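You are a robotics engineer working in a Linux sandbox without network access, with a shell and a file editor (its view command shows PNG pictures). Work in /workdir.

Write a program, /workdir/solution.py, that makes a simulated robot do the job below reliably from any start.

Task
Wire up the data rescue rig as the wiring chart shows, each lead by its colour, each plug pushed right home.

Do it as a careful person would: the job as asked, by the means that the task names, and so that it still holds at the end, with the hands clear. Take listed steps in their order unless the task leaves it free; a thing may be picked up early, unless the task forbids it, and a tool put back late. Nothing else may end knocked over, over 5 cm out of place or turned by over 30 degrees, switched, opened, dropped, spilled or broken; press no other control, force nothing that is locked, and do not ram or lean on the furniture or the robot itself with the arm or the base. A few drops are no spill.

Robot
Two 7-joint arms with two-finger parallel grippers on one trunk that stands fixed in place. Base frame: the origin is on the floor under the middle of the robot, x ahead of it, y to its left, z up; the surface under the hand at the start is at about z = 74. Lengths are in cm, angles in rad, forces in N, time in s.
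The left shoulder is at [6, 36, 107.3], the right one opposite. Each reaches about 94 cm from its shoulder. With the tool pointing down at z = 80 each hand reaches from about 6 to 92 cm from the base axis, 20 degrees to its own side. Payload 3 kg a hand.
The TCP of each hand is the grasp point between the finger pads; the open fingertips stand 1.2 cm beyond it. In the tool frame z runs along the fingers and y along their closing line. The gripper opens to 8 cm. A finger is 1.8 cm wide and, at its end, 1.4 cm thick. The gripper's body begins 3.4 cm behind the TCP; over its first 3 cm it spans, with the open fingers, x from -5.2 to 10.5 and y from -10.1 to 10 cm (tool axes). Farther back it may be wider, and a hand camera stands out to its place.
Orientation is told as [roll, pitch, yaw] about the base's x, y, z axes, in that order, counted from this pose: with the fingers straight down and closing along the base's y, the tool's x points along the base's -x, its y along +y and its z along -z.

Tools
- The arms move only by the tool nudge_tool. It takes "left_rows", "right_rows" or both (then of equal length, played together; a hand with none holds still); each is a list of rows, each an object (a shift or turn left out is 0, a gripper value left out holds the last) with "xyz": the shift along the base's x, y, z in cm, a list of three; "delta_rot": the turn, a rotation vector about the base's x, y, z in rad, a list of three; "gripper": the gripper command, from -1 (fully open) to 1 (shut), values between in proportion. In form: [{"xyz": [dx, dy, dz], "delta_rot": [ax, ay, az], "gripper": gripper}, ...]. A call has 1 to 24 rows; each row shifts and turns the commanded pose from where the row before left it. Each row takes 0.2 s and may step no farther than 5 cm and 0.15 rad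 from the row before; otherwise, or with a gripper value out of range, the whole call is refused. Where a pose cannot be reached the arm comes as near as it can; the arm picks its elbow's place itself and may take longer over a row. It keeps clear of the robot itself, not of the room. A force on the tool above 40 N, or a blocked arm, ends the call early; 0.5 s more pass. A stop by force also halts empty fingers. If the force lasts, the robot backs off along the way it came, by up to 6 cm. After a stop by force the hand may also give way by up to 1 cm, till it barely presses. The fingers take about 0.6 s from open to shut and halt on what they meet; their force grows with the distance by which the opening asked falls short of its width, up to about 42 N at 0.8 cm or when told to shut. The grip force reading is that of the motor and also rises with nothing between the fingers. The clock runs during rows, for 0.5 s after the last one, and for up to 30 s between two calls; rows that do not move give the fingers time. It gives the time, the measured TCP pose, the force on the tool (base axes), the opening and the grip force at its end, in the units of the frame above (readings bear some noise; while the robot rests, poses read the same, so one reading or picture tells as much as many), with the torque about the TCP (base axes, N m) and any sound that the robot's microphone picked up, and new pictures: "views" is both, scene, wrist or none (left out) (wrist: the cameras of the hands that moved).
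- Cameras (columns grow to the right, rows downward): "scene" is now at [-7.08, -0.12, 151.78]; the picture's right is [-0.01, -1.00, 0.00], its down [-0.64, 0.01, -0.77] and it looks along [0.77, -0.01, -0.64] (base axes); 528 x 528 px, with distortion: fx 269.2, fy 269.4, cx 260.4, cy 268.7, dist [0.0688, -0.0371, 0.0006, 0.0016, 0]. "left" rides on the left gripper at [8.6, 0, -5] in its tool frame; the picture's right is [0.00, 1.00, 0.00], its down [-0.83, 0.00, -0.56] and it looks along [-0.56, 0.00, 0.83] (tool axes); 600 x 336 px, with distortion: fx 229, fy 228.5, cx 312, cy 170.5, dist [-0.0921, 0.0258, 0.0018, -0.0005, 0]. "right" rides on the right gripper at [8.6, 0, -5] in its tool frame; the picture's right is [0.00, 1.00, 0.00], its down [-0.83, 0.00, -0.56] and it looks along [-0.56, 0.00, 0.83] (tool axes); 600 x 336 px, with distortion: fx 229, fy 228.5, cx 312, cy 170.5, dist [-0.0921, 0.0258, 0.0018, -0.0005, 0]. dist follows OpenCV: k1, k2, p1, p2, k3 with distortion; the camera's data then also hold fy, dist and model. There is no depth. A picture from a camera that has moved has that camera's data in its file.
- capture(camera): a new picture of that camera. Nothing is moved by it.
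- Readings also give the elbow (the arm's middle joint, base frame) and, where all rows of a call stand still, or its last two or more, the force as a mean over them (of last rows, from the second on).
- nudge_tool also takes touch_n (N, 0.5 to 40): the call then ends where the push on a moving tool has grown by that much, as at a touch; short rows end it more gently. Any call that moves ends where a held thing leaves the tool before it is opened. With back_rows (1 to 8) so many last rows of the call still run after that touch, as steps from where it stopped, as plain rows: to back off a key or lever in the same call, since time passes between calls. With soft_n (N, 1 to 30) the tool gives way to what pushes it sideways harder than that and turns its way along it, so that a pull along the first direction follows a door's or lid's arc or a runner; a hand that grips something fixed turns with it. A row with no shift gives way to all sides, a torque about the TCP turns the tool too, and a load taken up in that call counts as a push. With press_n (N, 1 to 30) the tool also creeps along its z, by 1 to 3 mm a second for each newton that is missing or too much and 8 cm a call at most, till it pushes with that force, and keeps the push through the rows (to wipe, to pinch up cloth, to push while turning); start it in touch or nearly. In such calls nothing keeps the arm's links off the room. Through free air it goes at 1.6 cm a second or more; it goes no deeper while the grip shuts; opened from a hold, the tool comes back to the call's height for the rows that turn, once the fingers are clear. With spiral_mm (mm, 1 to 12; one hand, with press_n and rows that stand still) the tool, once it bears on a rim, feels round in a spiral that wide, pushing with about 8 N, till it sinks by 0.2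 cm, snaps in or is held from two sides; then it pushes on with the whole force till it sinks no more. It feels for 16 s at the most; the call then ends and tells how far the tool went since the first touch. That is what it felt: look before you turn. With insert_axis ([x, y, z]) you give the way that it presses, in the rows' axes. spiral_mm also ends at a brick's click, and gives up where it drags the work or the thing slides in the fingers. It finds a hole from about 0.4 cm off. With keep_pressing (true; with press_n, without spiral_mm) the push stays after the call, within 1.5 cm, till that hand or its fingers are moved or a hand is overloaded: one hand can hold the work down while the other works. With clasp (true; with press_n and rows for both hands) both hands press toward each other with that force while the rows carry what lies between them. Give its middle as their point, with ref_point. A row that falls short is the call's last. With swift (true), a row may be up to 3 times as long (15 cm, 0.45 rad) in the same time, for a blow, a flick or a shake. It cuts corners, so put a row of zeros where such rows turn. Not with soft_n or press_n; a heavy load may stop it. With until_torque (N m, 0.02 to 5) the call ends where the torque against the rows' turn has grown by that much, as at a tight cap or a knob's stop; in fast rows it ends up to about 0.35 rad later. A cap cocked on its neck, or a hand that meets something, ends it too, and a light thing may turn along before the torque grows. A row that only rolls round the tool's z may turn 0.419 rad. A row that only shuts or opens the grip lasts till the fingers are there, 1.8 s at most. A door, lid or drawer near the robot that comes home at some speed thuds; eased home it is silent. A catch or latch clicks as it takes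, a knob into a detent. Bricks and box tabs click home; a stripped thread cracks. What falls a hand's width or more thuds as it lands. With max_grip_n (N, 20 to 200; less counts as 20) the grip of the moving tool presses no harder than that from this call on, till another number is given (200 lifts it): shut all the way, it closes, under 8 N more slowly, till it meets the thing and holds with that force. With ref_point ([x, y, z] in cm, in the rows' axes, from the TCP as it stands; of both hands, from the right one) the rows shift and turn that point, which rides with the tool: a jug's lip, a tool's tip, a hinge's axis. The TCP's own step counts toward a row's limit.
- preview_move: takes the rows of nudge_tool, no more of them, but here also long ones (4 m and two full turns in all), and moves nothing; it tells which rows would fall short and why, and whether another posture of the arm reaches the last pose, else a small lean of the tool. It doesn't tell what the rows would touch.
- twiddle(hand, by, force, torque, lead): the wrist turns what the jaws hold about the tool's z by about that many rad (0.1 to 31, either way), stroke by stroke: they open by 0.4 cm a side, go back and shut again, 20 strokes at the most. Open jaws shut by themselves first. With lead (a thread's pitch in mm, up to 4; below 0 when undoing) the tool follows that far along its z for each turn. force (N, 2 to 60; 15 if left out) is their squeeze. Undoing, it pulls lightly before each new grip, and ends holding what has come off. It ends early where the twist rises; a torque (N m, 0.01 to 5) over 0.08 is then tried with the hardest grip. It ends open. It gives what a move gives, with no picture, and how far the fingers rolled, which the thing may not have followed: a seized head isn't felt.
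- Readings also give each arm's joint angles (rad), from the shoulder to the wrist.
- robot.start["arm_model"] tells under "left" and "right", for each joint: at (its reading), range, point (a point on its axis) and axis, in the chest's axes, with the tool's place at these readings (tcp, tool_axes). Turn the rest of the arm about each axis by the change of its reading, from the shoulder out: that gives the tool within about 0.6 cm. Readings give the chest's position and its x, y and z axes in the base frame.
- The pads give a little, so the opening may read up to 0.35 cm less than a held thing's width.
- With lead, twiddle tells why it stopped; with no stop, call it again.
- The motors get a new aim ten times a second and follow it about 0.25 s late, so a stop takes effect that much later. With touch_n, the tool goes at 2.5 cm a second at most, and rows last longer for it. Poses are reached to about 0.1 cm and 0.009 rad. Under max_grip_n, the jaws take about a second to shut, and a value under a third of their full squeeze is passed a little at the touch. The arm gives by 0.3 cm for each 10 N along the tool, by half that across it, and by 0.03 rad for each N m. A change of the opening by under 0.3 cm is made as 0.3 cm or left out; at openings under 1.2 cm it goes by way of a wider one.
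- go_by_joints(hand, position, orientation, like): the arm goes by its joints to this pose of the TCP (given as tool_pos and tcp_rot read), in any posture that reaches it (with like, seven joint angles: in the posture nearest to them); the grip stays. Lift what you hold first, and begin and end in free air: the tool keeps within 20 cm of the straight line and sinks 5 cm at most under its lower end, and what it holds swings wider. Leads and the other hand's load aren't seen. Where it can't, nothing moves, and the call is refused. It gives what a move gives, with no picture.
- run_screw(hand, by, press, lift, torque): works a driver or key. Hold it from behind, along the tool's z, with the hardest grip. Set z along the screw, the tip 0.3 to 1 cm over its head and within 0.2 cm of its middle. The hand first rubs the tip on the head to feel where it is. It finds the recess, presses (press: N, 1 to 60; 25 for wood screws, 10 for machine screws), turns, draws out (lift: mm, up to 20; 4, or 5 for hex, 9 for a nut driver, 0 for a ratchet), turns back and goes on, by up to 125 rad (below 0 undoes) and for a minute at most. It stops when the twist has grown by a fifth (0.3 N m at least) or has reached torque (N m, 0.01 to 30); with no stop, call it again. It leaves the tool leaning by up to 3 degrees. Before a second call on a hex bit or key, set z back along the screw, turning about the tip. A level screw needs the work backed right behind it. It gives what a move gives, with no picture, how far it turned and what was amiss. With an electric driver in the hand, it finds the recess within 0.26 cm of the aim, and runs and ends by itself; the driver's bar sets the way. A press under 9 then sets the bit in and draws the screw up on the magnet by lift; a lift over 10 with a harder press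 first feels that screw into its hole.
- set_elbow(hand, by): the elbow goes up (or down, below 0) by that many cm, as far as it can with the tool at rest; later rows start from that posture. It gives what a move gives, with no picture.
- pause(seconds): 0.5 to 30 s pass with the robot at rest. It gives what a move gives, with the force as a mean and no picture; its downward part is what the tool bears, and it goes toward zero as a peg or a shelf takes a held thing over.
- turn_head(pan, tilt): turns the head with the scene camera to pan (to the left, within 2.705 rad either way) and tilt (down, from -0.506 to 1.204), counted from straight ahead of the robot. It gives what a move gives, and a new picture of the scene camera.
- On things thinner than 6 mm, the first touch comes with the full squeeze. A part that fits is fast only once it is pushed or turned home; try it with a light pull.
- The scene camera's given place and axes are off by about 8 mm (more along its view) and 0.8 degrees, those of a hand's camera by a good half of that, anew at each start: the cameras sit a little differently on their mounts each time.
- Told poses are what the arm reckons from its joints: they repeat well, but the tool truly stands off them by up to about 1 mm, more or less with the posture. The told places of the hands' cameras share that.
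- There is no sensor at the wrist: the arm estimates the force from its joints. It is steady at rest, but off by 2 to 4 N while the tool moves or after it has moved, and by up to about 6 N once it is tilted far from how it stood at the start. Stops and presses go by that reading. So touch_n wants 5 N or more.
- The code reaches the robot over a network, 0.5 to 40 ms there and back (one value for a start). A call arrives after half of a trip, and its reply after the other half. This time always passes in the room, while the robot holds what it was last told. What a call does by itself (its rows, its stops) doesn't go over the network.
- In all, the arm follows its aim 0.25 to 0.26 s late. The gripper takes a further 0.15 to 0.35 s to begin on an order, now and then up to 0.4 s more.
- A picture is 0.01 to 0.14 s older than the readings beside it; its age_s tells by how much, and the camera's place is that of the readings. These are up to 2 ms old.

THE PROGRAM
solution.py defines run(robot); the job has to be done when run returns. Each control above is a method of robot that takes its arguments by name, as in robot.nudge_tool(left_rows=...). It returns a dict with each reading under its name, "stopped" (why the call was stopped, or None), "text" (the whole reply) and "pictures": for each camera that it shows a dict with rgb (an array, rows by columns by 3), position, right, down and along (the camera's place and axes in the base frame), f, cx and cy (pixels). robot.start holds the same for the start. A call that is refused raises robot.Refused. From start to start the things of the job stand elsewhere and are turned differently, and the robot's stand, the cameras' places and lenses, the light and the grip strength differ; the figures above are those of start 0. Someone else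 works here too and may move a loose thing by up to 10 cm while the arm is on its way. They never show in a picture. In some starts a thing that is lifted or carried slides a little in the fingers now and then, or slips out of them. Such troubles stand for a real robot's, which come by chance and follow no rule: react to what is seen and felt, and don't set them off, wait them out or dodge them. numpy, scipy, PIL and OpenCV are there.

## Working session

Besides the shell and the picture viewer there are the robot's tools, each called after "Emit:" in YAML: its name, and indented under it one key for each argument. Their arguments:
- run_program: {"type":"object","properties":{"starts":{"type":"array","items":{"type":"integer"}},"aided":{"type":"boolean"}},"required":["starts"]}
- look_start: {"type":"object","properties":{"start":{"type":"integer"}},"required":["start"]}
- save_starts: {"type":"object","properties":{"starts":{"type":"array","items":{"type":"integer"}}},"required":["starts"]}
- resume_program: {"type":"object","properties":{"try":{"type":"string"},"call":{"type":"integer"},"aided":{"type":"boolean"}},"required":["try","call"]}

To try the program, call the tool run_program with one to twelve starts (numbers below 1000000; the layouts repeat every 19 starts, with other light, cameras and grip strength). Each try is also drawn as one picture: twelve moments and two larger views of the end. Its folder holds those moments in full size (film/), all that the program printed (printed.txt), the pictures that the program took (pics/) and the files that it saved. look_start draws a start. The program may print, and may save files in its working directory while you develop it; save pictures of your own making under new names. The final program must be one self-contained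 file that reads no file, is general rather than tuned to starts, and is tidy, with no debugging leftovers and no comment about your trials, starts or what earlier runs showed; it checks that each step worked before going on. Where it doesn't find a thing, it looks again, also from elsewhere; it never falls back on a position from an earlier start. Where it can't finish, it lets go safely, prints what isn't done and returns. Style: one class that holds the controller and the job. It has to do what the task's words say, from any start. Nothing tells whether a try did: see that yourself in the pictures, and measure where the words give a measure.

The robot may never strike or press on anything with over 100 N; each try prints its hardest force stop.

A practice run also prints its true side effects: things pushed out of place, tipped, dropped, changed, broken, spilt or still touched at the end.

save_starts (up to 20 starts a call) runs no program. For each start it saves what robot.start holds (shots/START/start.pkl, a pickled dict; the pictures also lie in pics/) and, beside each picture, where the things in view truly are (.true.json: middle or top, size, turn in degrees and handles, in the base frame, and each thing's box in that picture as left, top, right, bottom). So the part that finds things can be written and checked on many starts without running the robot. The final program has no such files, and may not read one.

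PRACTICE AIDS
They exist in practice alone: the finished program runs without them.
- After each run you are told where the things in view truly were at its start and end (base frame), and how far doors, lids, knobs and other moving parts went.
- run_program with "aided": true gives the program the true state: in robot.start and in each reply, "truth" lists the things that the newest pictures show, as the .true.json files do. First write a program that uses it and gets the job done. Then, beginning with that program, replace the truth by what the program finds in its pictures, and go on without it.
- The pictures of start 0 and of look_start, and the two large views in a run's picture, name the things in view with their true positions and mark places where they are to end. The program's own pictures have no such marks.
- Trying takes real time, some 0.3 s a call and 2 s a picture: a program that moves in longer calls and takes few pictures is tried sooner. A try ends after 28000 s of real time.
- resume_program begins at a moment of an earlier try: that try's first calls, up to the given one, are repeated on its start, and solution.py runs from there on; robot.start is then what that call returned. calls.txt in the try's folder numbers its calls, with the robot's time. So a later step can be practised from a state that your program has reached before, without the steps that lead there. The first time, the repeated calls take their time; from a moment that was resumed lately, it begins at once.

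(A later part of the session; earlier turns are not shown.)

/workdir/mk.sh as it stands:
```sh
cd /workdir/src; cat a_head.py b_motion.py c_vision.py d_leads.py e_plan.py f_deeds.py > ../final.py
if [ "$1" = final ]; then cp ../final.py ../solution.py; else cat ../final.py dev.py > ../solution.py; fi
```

View /workdir/v/a.png

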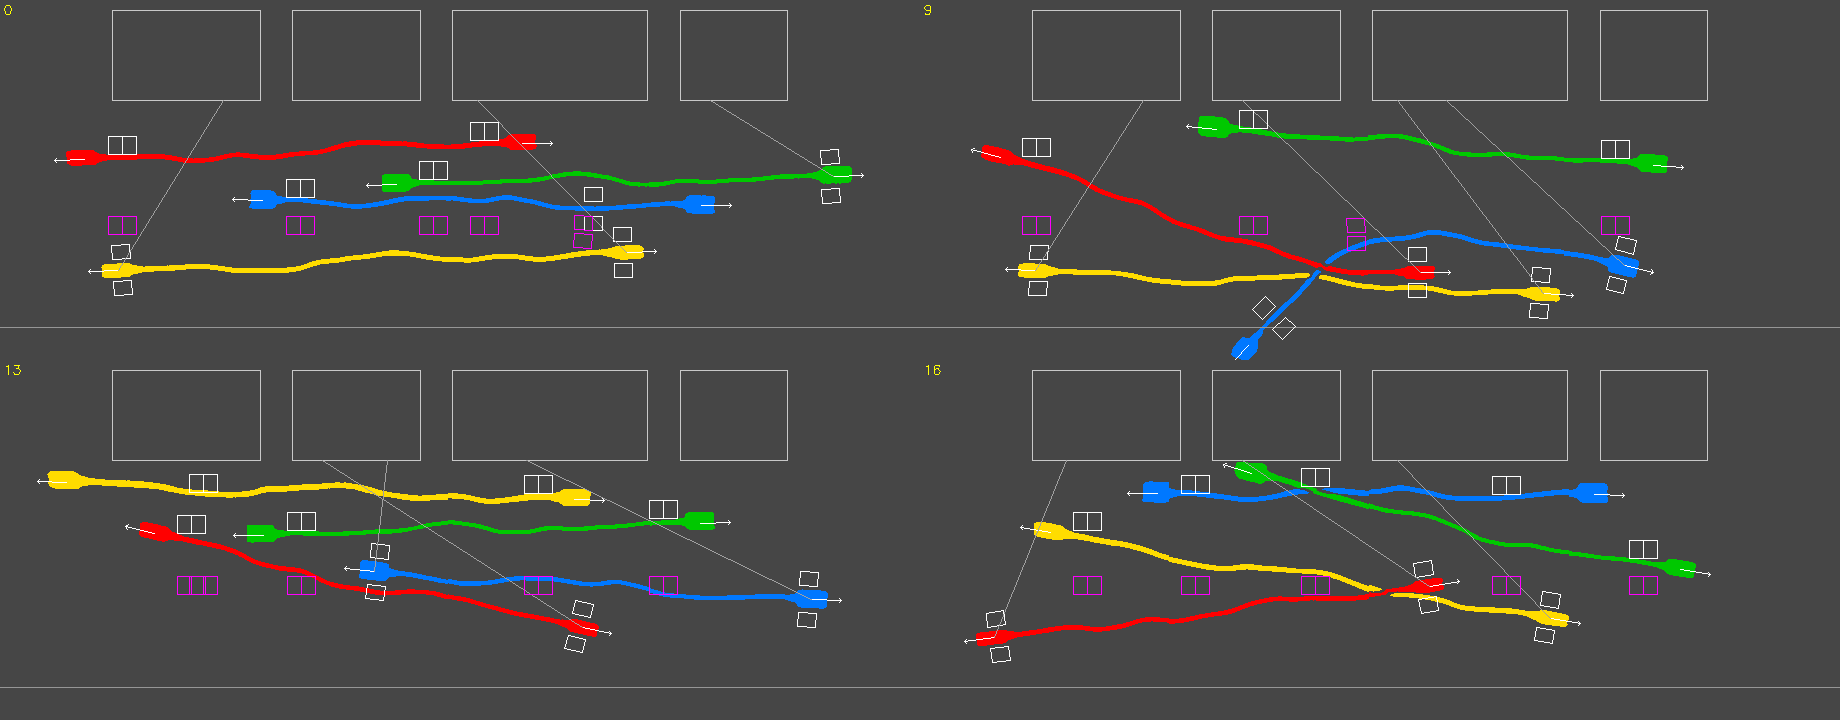

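Emit:
run_program:
  starts: [0,9]
  aided: true

```text
start 0: the program crashed; ended at 18 s after 23 calls; force stops 0; side effects: none; picture: runs/009_start0/film.png
truly, at the start (base frame, cm): red lead middle [58.3, 14.7, 74.3]; red plug middle [57.6, 36.7, 74.6], turned 2.0 degrees; red plug middle [59.1, -7.3, 74.6], turned -178.0 degrees; yellow lead middle [47.4, 7.7, 74.3]; yellow plug middle [46.6, 33.2, 74.6], turned 2.0 degrees; yellow plug middle [48.3, -17.8, 74.6], turned -178.0 degrees; blue lead middle [53.2, -3.2, 74.2]; blue plug middle [53.5, 18.8, 74.5], turned -1.0 degrees; blue plug middle [53.0, -25.2, 74.5], turned 179.0 degrees; green lead middle [55.4, -16.5, 74.3]; green plug middle [55.1, 5.7, 74.6], turned 1.0 degrees; green plug middle [55.8, -38.7, 74.6], turned -179.0 degrees; cleaning pen middle [59.9, 49.7, 80.3], turned -90.0 degrees; screen cleaner middle [53.3, 49.7, 79.6], turned -90.0 degrees; swab tube middle [56.6, 56.3, 79.7], turned -90.0 degrees; soft brush middle [50.0, 56.3, 79.9], turned -90.0 degrees
truly, at the end (base frame, cm): red lead middle [58.3, 14.7, 74.3]; red plug middle [57.6, 36.7, 74.6], turned 2.0 degrees; red plug middle [59.1, -7.3, 74.6], turned -178.0 degrees; yellow lead middle [47.4, 7.7, 74.3]; yellow plug middle [46.6, 33.2, 74.6], turned 2.0 degrees; yellow plug middle [48.3, -17.8, 74.6], turned -178.0 degrees; blue lead middle [53.2, -3.2, 74.2]; blue plug middle [53.5, 18.8, 74.5], turned -1.0 degrees; blue plug middle [53.0, -25.2, 74.5], turned 179.0 degrees; green lead middle [55.4, -16.5, 74.3]; green plug middle [55.1, 5.7, 74.6], turned 1.0 degrees; green plug middle [55.8, -38.7, 74.6], turned -179.0 degrees; cleaning pen middle [59.9, 49.7, 80.3], turned -90.0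 degrees; screen cleaner middle [53.3, 49.7, 79.6], turned -90.0 degrees; swab tube middle [56.6, 56.3, 79.7], turned -90.0 degrees; soft brush middle [50.0, 56.3, 79.9], turned -90.0 degrees

Traceback (most recent call last):
  File "solution.py", line 1031, in run
    try: w.work()
         ~~~~~~^^
  File "solution.py", line 961, in work
    if not self.step():
           ~~~~~~~~~^^
  File "solution.py", line 1026, in step
    try: return super().step()
                ~~~~~~~~~~~~^^
  File "solution.py", line 941, in step
    self.survey()
    ~~~~~~~~~~~^^
  File "solution.py", line 381, in survey
    self.chart_mat()
    ~~~~~~~~~~~~~~^^
  File "solution.py", line 402, in chart_mat
    self.plugs = [plug for colour in WIRING for plug in self.find_plugs(colour)]
                                                        ~~~~~~~~~~~~~~~^^^^^^^^
  File "solution.py", line 448, in find_plugs
    pose, misfit = self.fit_plug(view, colour, np.r_[point, 0, 0, yaws[turn]], (1, 1, 0, 0, 0, 0.5))
                   ~~~~~~~~~~~~~^^^^^^^^^^^^^^^^^^^^^^^^^^^^^^^^^^^^^^^^^^^^^^^^^^^^^^^^^^^^^^^^^^^^
  File "solution.py", line 992, in fit_plug
    if view not in s.views:
       ^^^^^^^^^^^^^^^^^^^
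ValueError: The truth value of an array with more than one element is ambiguous. Use a.any() or a.all()

start 9: the program crashed; ended at 19 s after 23 calls; force stops 0; side effects: none; picture: runs/009_start9/film.png
truly, at the start (base frame, cm): red lead middle [50.9, 6.2, 74.5]; red plug middle [57.8, 27.1, 74.6], turned -15.0 degrees; red plug middle [46.3, -15.1, 74.6], turned 180.0 degrees; yellow lead middle [45.3, -1.9, 74.3]; yellow plug middle [46.5, 23.6, 74.6], turned -3.0 degrees; yellow plug middle [44.1, -27.4, 74.6], turned 177.0 degrees; blue lead middle [47.2, -14.4, 74.3]; blue plug middle [37.6, 2.7, 72.3], turned 66.0 degrees; blue plug middle [47.0, -35.5, 74.5], turned 167.0 degrees; green lead middle [58.8, -16.5, 74.3]; green plug middle [60.6, 5.7, 74.6], turned -5.0 degrees; green plug middle [57.0, -38.6, 74.6], turned 175.0 degrees; cleaning pen middle [59.9, 39.7, 80.3], turned -90.0 degrees; lithium cell middle [56.5, -64.7, 75.3], turned -90.0 degrees; screen cleaner middle [53.3, 39.7, 79.6], turned -90.0 degrees; lithium cell middle [61.7, -64.7, 75.3], turned 90.0 degrees
truly, at the end (base frame, cm): red lead middle [50.9, 6.2, 74.5]; red plug middle [57.8, 27.1, 74.6], turned -15.0 degrees; red plug middle [46.3, -15.1, 74.6], turned 180.0 degrees; yellow lead middle [45.3, -1.9, 74.3]; yellow plug middle [46.5, 23.6, 74.6], turned -3.0 degrees; yellow plug middle [44.1, -27.4, 74.6], turned 177.0 degrees; blue lead middle [47.2, -14.4, 74.3]; blue plug middle [37.6, 2.7, 72.3], turned 66.0 degrees; blue plug middle [47.0, -35.5, 74.5], turned 167.0 degrees; green lead middle [58.8, -16.5, 74.3]; green plug middle [60.6, 5.7, 74.6], turned -5.0 degrees; green plug middle [57.0, -38.6, 74.6], turned 175.0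 degrees; cleaning pen middle [59.9, 39.7, 80.3], turned -90.0 degrees; screen cleaner middle [53.3, 39.7, 79.6], turned -90.0 degrees; swab tube middle [56.6, 46.3, 79.7], turned -90.0 degrees; soft brush middle [50.0, 46.3, 79.9], turned -90.0 degrees

Traceback (most recent call last):
  File "solution.py", line 1031, in run
    try: w.work()
         ~~~~~~^^
  File "solution.py", line 961, in work
    if not self.step():
           ~~~~~~~~~^^
  File "solution.py", line 1026, in step
    try: return super().step()
                ~~~~~~~~~~~~^^
  File "solution.py", line 941, in step
    self.survey()
    ~~~~~~~~~~~^^
  File "solution.py", line 381, in survey
    self.chart_mat()
    ~~~~~~~~~~~~~~^^
  File "solution.py", line 402, in chart_mat
    self.plugs = [plug for colour in WIRING for plug in self.find_plugs(colour)]
                                                        ~~~~~~~~~~~~~~~^^^^^^^^
  File "solution.py", line 448, in find_plugs
    pose, misfit = self.fit_plug(view, colour, np.r_[point, 0, 0, yaws[turn]], (1, 1, 0, 0, 0, 0.5))
                   ~~~~~~~~~~~~~^^^^^^^^^^^^^^^^^^^^^^^^^^^^^^^^^^^^^^^^^^^^^^^^^^^^^^^^^^^^^^^^^^^^
  File "solution.py", line 992, in fit_plug
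    if view not in s.views:
       ^^^^^^^^^^^^^^^^^^^
ValueError: The truth value of an array with more than one element is ambiguous. Use a.any() or a.all()
```

```bash
cd /workdir; sed -i 's/if view not in s.views:/if not any(view is v for v in s.views):/' src/dev.py; bash mk.sh; wc -l final.py
```

```text
975 final.py
```

Emit:
run_program:
  starts: [0,9]
  aided: true

```text
start 0: the program ran to its end; ended at 712 s after 471 calls; force stops 1, the hardest at 40 N; side effects: none; picture: runs/010_start0/film.png
truly, at the start (base frame, cm): red lead middle [58.3, 14.7, 74.3]; red plug middle [57.6, 36.7, 74.6], turned 2.0 degrees; red plug middle [59.1, -7.3, 74.6], turned -178.0 degrees; yellow lead middle [47.4, 7.7, 74.3]; yellow plug middle [46.6, 33.2, 74.6], turned 2.0 degrees; yellow plug middle [48.3, -17.8, 74.6], turned -178.0 degrees; blue lead middle [53.2, -3.2, 74.2]; blue plug middle [53.5, 18.8, 74.5], turned -1.0 degrees; blue plug middle [53.0, -25.2, 74.5], turned 179.0 degrees; green lead middle [55.4, -16.5, 74.3]; green plug middle [55.1, 5.7, 74.6], turned 1.0 degrees; green plug middle [55.8, -38.7, 74.6], turned -179.0 degrees; cleaning pen middle [59.9, 49.7, 80.3], turned -90.0 degrees; screen cleaner middle [53.3, 49.7, 79.6], turned -90.0 degrees; swab tube middle [56.6, 56.3, 79.7], turned -90.0 degrees; soft brush middle [50.0, 56.3, 79.9], turned -90.0 degrees
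truly, at the end (base frame, cm): red lead middle [53.4, 17.4, 75.7]; red plug middle [62.2, 30.3, 77.2], turned -90.0 degrees; red plug middle [62.2, 12.7, 77.2], turned -90.0 degrees; yellow lead middle [54.7, 4.0, 75.8]; yellow plug middle [62.2, 22.6, 77.2], turned -87.0 degrees; yellow plug middle [62.2, -2.8, 77.1], turned -90.0 degrees; blue lead middle [51.1, -0.2, 75.4]; blue plug middle [62.2, 6.3, 77.2], turned -90.0 degrees; blue plug middle [62.2, -7.5, 77.1], turned -90.0 degrees; green lead middle [52.9, -17.4, 75.3]; green plug middle [62.4, -17.1, 77.2], turned -90.0 degrees; green plug middle [62.4, -26.0, 77.1], turned -90.0 degrees; soft brush middle [50.0, 56.3, 79.9], turned -90.0 degrees; screen cleaner middle [53.3, 49.7, 79.6], turned -90.0 degrees; swab tube middle [56.6, 56.3, 79.7], turned -90.0 degrees; cleaning pen middle [59.9, 49.7, 80.3], turned -90.0 degrees
Trying again: the right hand fell short
Trying again: stopped in row 8 (right hand): the force on the tool changed by as much as was asked; the commanded pose now lies on the row's line, as far along as the tool got
Trying again: the left hand fell short
Trying again: the blue cord is not in the fingers
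Trying again: the blue cord is not in the fingers
All eight plugs are home.
 0:g-y. 1:c-y 2:g-y. 3:r-r 4:g-r. 5:c-r 6:g-r. 7:c-r 8:g-r. 9:g-y. 10:g-g! 11:r-b! 12:g-g. 13:r-g! 14:r-g 15:r-g 16:g-g. 17:c-b! 18:c-b! 19:g-b. 20:r-b 21:g-b. again.

start 9: the program ran to its end; ended at 352 s after 230 calls; force stops 0; side effects: dr yellow lead a on the floor; dr yellow lead b on the floor; dr blue lead a on the floor; dr blue lead b on the floor; picture: runs/010_start9/film.png
truly, at the start (base frame, cm): red lead middle [50.9, 6.2, 74.5]; red plug middle [57.8, 27.1, 74.6], turned -15.0 degrees; red plug middle [46.3, -15.1, 74.6], turned 180.0 degrees; yellow lead middle [45.3, -1.9, 74.3]; yellow plug middle [46.5, 23.6, 74.6], turned -3.0 degrees; yellow plug middle [44.1, -27.4, 74.6], turned 177.0 degrees; blue lead middle [47.2, -14.4, 74.3]; blue plug middle [37.6, 2.7, 72.3], turned 66.0 degrees; blue plug middle [47.0, -35.5, 74.5], turned 167.0 degrees; green lead middle [58.8, -16.5, 74.3]; green plug middle [60.6, 5.7, 74.6], turned -5.0 degrees; green plug middle [57.0, -38.6, 74.6], turned 175.0 degrees; cleaning pen middle [59.9, 39.7, 80.3], turned -90.0 degrees; lithium cell middle [56.5, -64.7, 75.3], turned -90.0 degrees; screen cleaner middle [53.3, 39.7, 79.6], turned -90.0 degrees; lithium cell middle [61.7, -64.7, 75.3], turned 90.0 degrees
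truly, at the end (base frame, cm): red lead middle [51.3, 11.3, 75.5]; red plug middle [62.2, 20.3, 77.2], turned -90.0 degrees; red plug middle [62.2, 2.7, 77.2], turned -90.0 degrees; yellow lead middle [41.5, -28.4, 0.3]; yellow plug middle [36.9, -44.9, 0.6], turned 132.0 degrees; yellow plug middle [27.5, -28.6, 0.6], turned 141.0 degrees; blue lead middle [42.9, -19.3, 0.5]; blue plug middle [31.4, -34.7, 0.8], turned -17.0 degrees; green lead middle [50.8, -32.5, 75.4]; green plug middle [62.4, -27.2, 77.1], turned -90.0 degrees; green plug middle [62.4, -36.1, 77.2], turned -90.0 degrees; soft brush middle [50.0, 46.3, 79.9], turned -90.0 degrees; screen cleaner middle [53.3, 39.7, 79.6], turned -90.0 degrees; swab tube middle [56.6, 46.3, 79.7], turned -90.0 degrees; cleaning pen middle [59.9, 39.7, 80.3], turned -90.0 degrees; lithium cell middle [56.5, -64.7, 75.3], turned -90.0 degrees
Trying again: stopped in row 6 (left hand): the force on the tool changed by as much as was asked; the commanded pose now lies on the row's line, as far along as the tool got
Not done: yellow into supply 19 V, yellow into cloner 19 V, blue into dock DATA, blue into cloner SOURCE
 0:g-y. 1:r-r 2:g-r. 3:g-r. 4:r-g 5:g-g. 6:c-y 7:r-g! 8:c-g 9:g-g.
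```

```bash
cd /workdir && ls && wc -l src/*.py && ls runs | tail -20 && ls runs/010_start9 && cat src/a_head.py src/b_motion.py
```

```text
ba0.pkl
ba0.py
base_x.py
body.py
final.py
geo.py
mk.sh
montage.py
pics
pr.sh
rect.py
rep.py
runs
shots
snaps.py
solution.py
src
start0
t1.py
t2.py
t3.py
t4.py
t5.py
t6.py
t7.py
v
   78 src/a_head.py
  129 src/b_motion.py
  158 src/c_vision.py
  188 src/d_leads.py
   57 src/dev.py
    9 src/dev1.py
  244 src/e_plan.py
  178 src/f_deeds.py
 1041 total
002_start0
003_start0
004_start0
005_start0
006_start0
007_start0
008_start0
008_start13
008_start16
008_start9
009_start0
009_start9
010_start0
010_start9
calls.txt
dev.pkl
film
film.png
log.txt
pics
printed.txt
solution.py
"""Wires up the data rescue rig as its wiring chart shows.

Lengths are in cm, forces in N. Planning is done in the rig's frame: x toward
the devices, whose front faces are at x = 0, y to the left of the rig's middle,
z up from the bench. A pose is (x, y, z, roll, pitch, yaw). A hand's own frame
has x ahead (away from its camera), y along the closing line and z up.
"""
from types import SimpleNamespace as Record

import cv2
import numpy as np
from scipy.optimize import least_squares
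from scipy.sparse.csgraph import dijkstra
from scipy.spatial.transform import Rotation

BENCH_Z = 74.0
BENCH_EDGE = -22.7
SOCKET_Z = 3.2
BODY, RELIEF, CORD = 2.8, 0.9, 0.4
KINDS = {
    'barrel': Record(width=1.2, height=1.2, tip=0.9, hole=(0.64, 0.64)),
    'usb': Record(width=1.7, height=1.0, tip=0.9, hole=(1.38, 0.6)),
    'lan': Record(width=1.5, height=1.3, tip=1.3, hole=(1.32, 0.92)),
}
SOCKETS = {
    'supply 12 V': (30.3, 'barrel'), 'supply 19 V': (22.7, 'barrel'),
    'dock 12 V': (12.7, 'barrel'), 'dock DATA': (6.3, 'usb'),
    'cloner 19 V': (-2.8, 'barrel'), 'cloner SOURCE': (-7.6, 'usb'),
    'cloner TARGET': (-12.4, 'usb'), 'cloner LAN': (-17.2, 'lan'),
    'store LAN': (-26.05, 'lan'), 'store COPY': (-31.25, 'usb'),
}
WIRING = {
    'red': ('supply 12 V', 'dock 12 V'),
    'yellow': ('supply 19 V', 'cloner 19 V'),
    'blue': ('dock DATA', 'cloner SOURCE'),
    'green': ('cloner LAN', 'store LAN'),
}
# Log chroma of each lead, counted from that of the mat.
CHROMA = {'red': (0.55, -0.37), 'yellow': (0.76, 0.37), 'blue': (-0.85, -0.07), 'green': (-0.33, 0.49)}
# Devices: y from, y to, height, colour.
DEVICES = [(19.0, 33.8, 7.0, (95, 102, 115)), (3.0, 15.8, 6.2, (38, 36, 36)),
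           (-19.8, -0.2, 6.2, (185, 180, 165)), (-33.8, -23.0, 7.8, (30, 55, 115))]
DEVICE_DEPTH = 9.0
MAT_RGB = (120, 100, 85)
# Other things to keep off (disk, tool stand, its tools, battery tray): x from, x to, y from, y to, height.
OBSTACLES = [(3.5, 7.0, 4.5, 14.5, 11.2), (-19.0, 6.0, 45.5, 64.0, 2.5),
             (-17.0, 4.0, 47.5, 64.0, 13.0), (-16.0, 8.0, -70.0, -48.0, 3.0)]
# The hand without its fingers: x from, x to, half width, height of the underside over the TCP.
HAND = [(-1.6, 1.6, 10.1, 3.4), (-2.3, 2.3, 10.3, 4.6), (-3.2, 3.2, 10.3, 7.0), (2.8, 5.2, 1.9, 4.3),
        (-9.4, -3.0, 3.0, 4.5), (-11.3, -9.4, 3.0, 6.0), (-5.5, 5.5, 5.5, 9.0)]
PAD_HALF, PAD_THICK, PAD_BELOW = 0.9, 1.4, 1.2
SIDE = {'left': 1, 'right': -1}
SHOULDER = (6.0, 36.0)
READY_JOINTS = [0.0, 0.0, 0.0, 2.25, 0.0, 0.9, 0.0]
TRAVEL_Z, CARRY_Z = 16.0, 8.5
GRASP_TILT, GRASP_BACK = 6.0, 0.35
MAP_X, MAP_Y, MAP_CELL = (-26.0, 10.0), (-47.0, 45.0), 0.1


class RigWirer:
    """Finds the rig and the leads with the hand cameras and plugs them in one by one."""

    def __init__(self, robot):
        self.robot = robot
        self.state = robot.start
        self.rig = np.zeros(3)
        self.aim = {hand: self.reading(hand) for hand in SIDE}
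        self.mount = {hand: np.zeros(6) for hand in SIDE}
        self.mat = {}
        self.views = []
        self.labels = None
        self.plugs = []
        self.seated = {}
        self.setbacks = []
        self.hull = np.array([(x, y, z) for low, high, half, z in HAND
                              for x in np.linspace(low, high, int((high - low) / 0.8) + 2)
                              for y in np.linspace(-half, half, int(half / 0.3) + 2)])

    # ---------------------------------------------------------------- frames and motion

    @staticmethod
    def pose(x, y, z, yaw=0.0, tilt=0.0, roll=0.0):
        """A pose from angles in degrees; with a tilt the fingers point forward."""
        return np.array([x, y, z, *np.radians([roll, -tilt, yaw])])

    @staticmethod
    def axes(pose):
        return Rotation.from_euler('xyz', pose[3:]).as_matrix()

    def compose(self, frame, pose):
        """A pose that is given in the frame of another."""
        axes = self.axes(frame)
        return np.r_[frame[:3] + axes @ pose[:3], Rotation.from_matrix(axes @ self.axes(pose)).as_euler('xyz')]

    def inverse(self, pose):
        axes = self.axes(pose)
        return np.r_[-pose[:3] @ axes, Rotation.from_matrix(axes.T).as_euler('xyz')]

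    @staticmethod
    def at_height(pose, z):
        return np.r_[pose[:2], z, pose[3:]]

    @staticmethod
    def heading(yaw):
        return np.array([np.cos(yaw), np.sin(yaw)])

    @staticmethod
    def wrapped(angle):
        return (angle + np.pi) % (2 * np.pi) - np.pi

    @staticmethod
    def placement(rig):
        """Origin and axes of the rig's frame in the base frame."""
        return np.array([rig[0], rig[1], BENCH_Z]), Rotation.from_euler('z', rig[2]).as_matrix()

    def to_base(self, pose):
        origin, axes = self.placement(self.rig)
        return np.r_[origin + axes @ pose[:3], pose[3:5], pose[5] + self.rig[2]]

    def to_rig(self, pose):
        origin, axes = self.placement(self.rig)
        return np.r_[(pose[:3] - origin) @ axes, pose[3:5], pose[5] - self.rig[2]]

    def reading(self, hand, near_yaw=0.0):
        pose = np.r_[self.state[hand + '_tool_pos'], self.state[hand + '_tcp_rot']]
        pose[5] = near_yaw + self.wrapped(pose[5] - near_yaw)
        return pose

    def where(self, hand):
        return self.to_rig(self.reading(hand, self.aim[hand][5]))

    def aimed(self, hand, x=0.0, y=0.0, z=0.0):
        """The commanded pose in the rig's frame, shifted."""
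        return self.to_rig(self.aim[hand]) + [x, y, z, 0, 0, 0]

    def force(self, hand):
        return np.array(self.state[hand + '_wrist_force']) @ self.placement(self.rig)[1]

    def width(self, hand):
        return self.state[hand + '_grip_width']

    def rows(self, hand, poses, step, turn=0.135):
        """Rows that lead from the commanded pose through the given ones."""
        track = [self.aim[hand]]
        for pose in poses:
            start, end = track[-1], self.to_base(pose)
            shift = end - start
            count = int(np.ceil(max(np.linalg.norm(shift[:3]) / step, np.linalg.norm(shift[3:]) / turn, 1)))
            track += [start + shift * k / count for k in range(1, count + 1)]
        turns = Rotation.from_euler('xyz', np.array(track)[:, 3:])
        turns = (turns[1:] * turns[:-1].inv()).as_rotvec()
        return [{'xyz': (b[:3] - a[:3]).tolist(), 'delta_rot': w.tolist()}
                for a, b, w in zip(track, track[1:], turns)]

    def move(self, paths, step=4.5, opening=None, settle=0, slack=1.0, **options):
        """Moves each named hand through its poses; raises RuntimeError unless all arrive."""
        rows = {hand: self.rows(hand, poses, step) for hand, poses in paths.items()}
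        count = max(map(len, rows.values())) + settle
        for hand, poses in paths.items():
            rows[hand] += [{} for _ in range(count - len(rows[hand]))]
            self.aim[hand] = self.to_base(poses[-1])
            if opening is not None:
                rows[hand][0]['gripper'] = 1 - opening / 4
        trouble = None
        for first in range(0, count, 24):
            self.state = self.robot.nudge_tool(
                **{hand + '_rows': rows[hand][first:first + 24] for hand in rows}, **options)
            trouble = self.state['stopped']
            if trouble:
                break
        for hand in paths:
            now = self.reading(hand, self.aim[hand][5])
            error = now - self.aim[hand]
            if np.linalg.norm(error[:3]) > slack or np.linalg.norm(error[3:]) > 0.08:
                trouble = trouble or f'the {hand} hand fell short'
        if trouble:
            for hand in paths:
                self.aim[hand] = self.reading(hand, self.aim[hand][5])
            raise RuntimeError(trouble)

    def grip(self, hand, opening, **options):
        self.state = self.robot.nudge_tool(**{hand + '_rows': [{'gripper': 1 - opening / 4}]}, **options)
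        if self.state['stopped']:
            self.aim[hand] = self.reading(hand, self.aim[hand][5])

    def can_follow(self, hand, poses):
        reply = self.robot.preview_move(**{hand + '_rows': self.rows(hand, poses, 200.0, 1.2)})
        return 'every row is in reach' in reply['text']

    def rise(self, hand):
        """Goes straight up until the hand is over everything on the bench."""
        lack = TRAVEL_Z - 2.0 - self.aimed(hand)[2]
        if lack > 0:
            self.move({hand: [self.aimed(hand, z=min(lack, 4.0)), self.aimed(hand, z=lack + 2.0)]}, step=3.0, slack=3.0)

    def rest_pose(self, hand):
        return self.pose(-21.0, 50.0 * SIDE[hand], 28.0)

    def straighten(self, hand):
        """Takes the arm to its rest pose in the ready posture."""
        self.rise(hand)
        self.move({hand: [self.aimed(hand, z=max(26.0 - self.aimed(hand)[2], 0.0))]}, slack=8.0)
        goal = self.to_base(self.rest_pose(hand))
        self.state = self.robot.go_by_joints(hand=hand, position=goal[:3].tolist(),
                                             orientation=goal[3:].tolist(), like=READY_JOINTS)
        self.aim[hand] = self.reading(hand)
```

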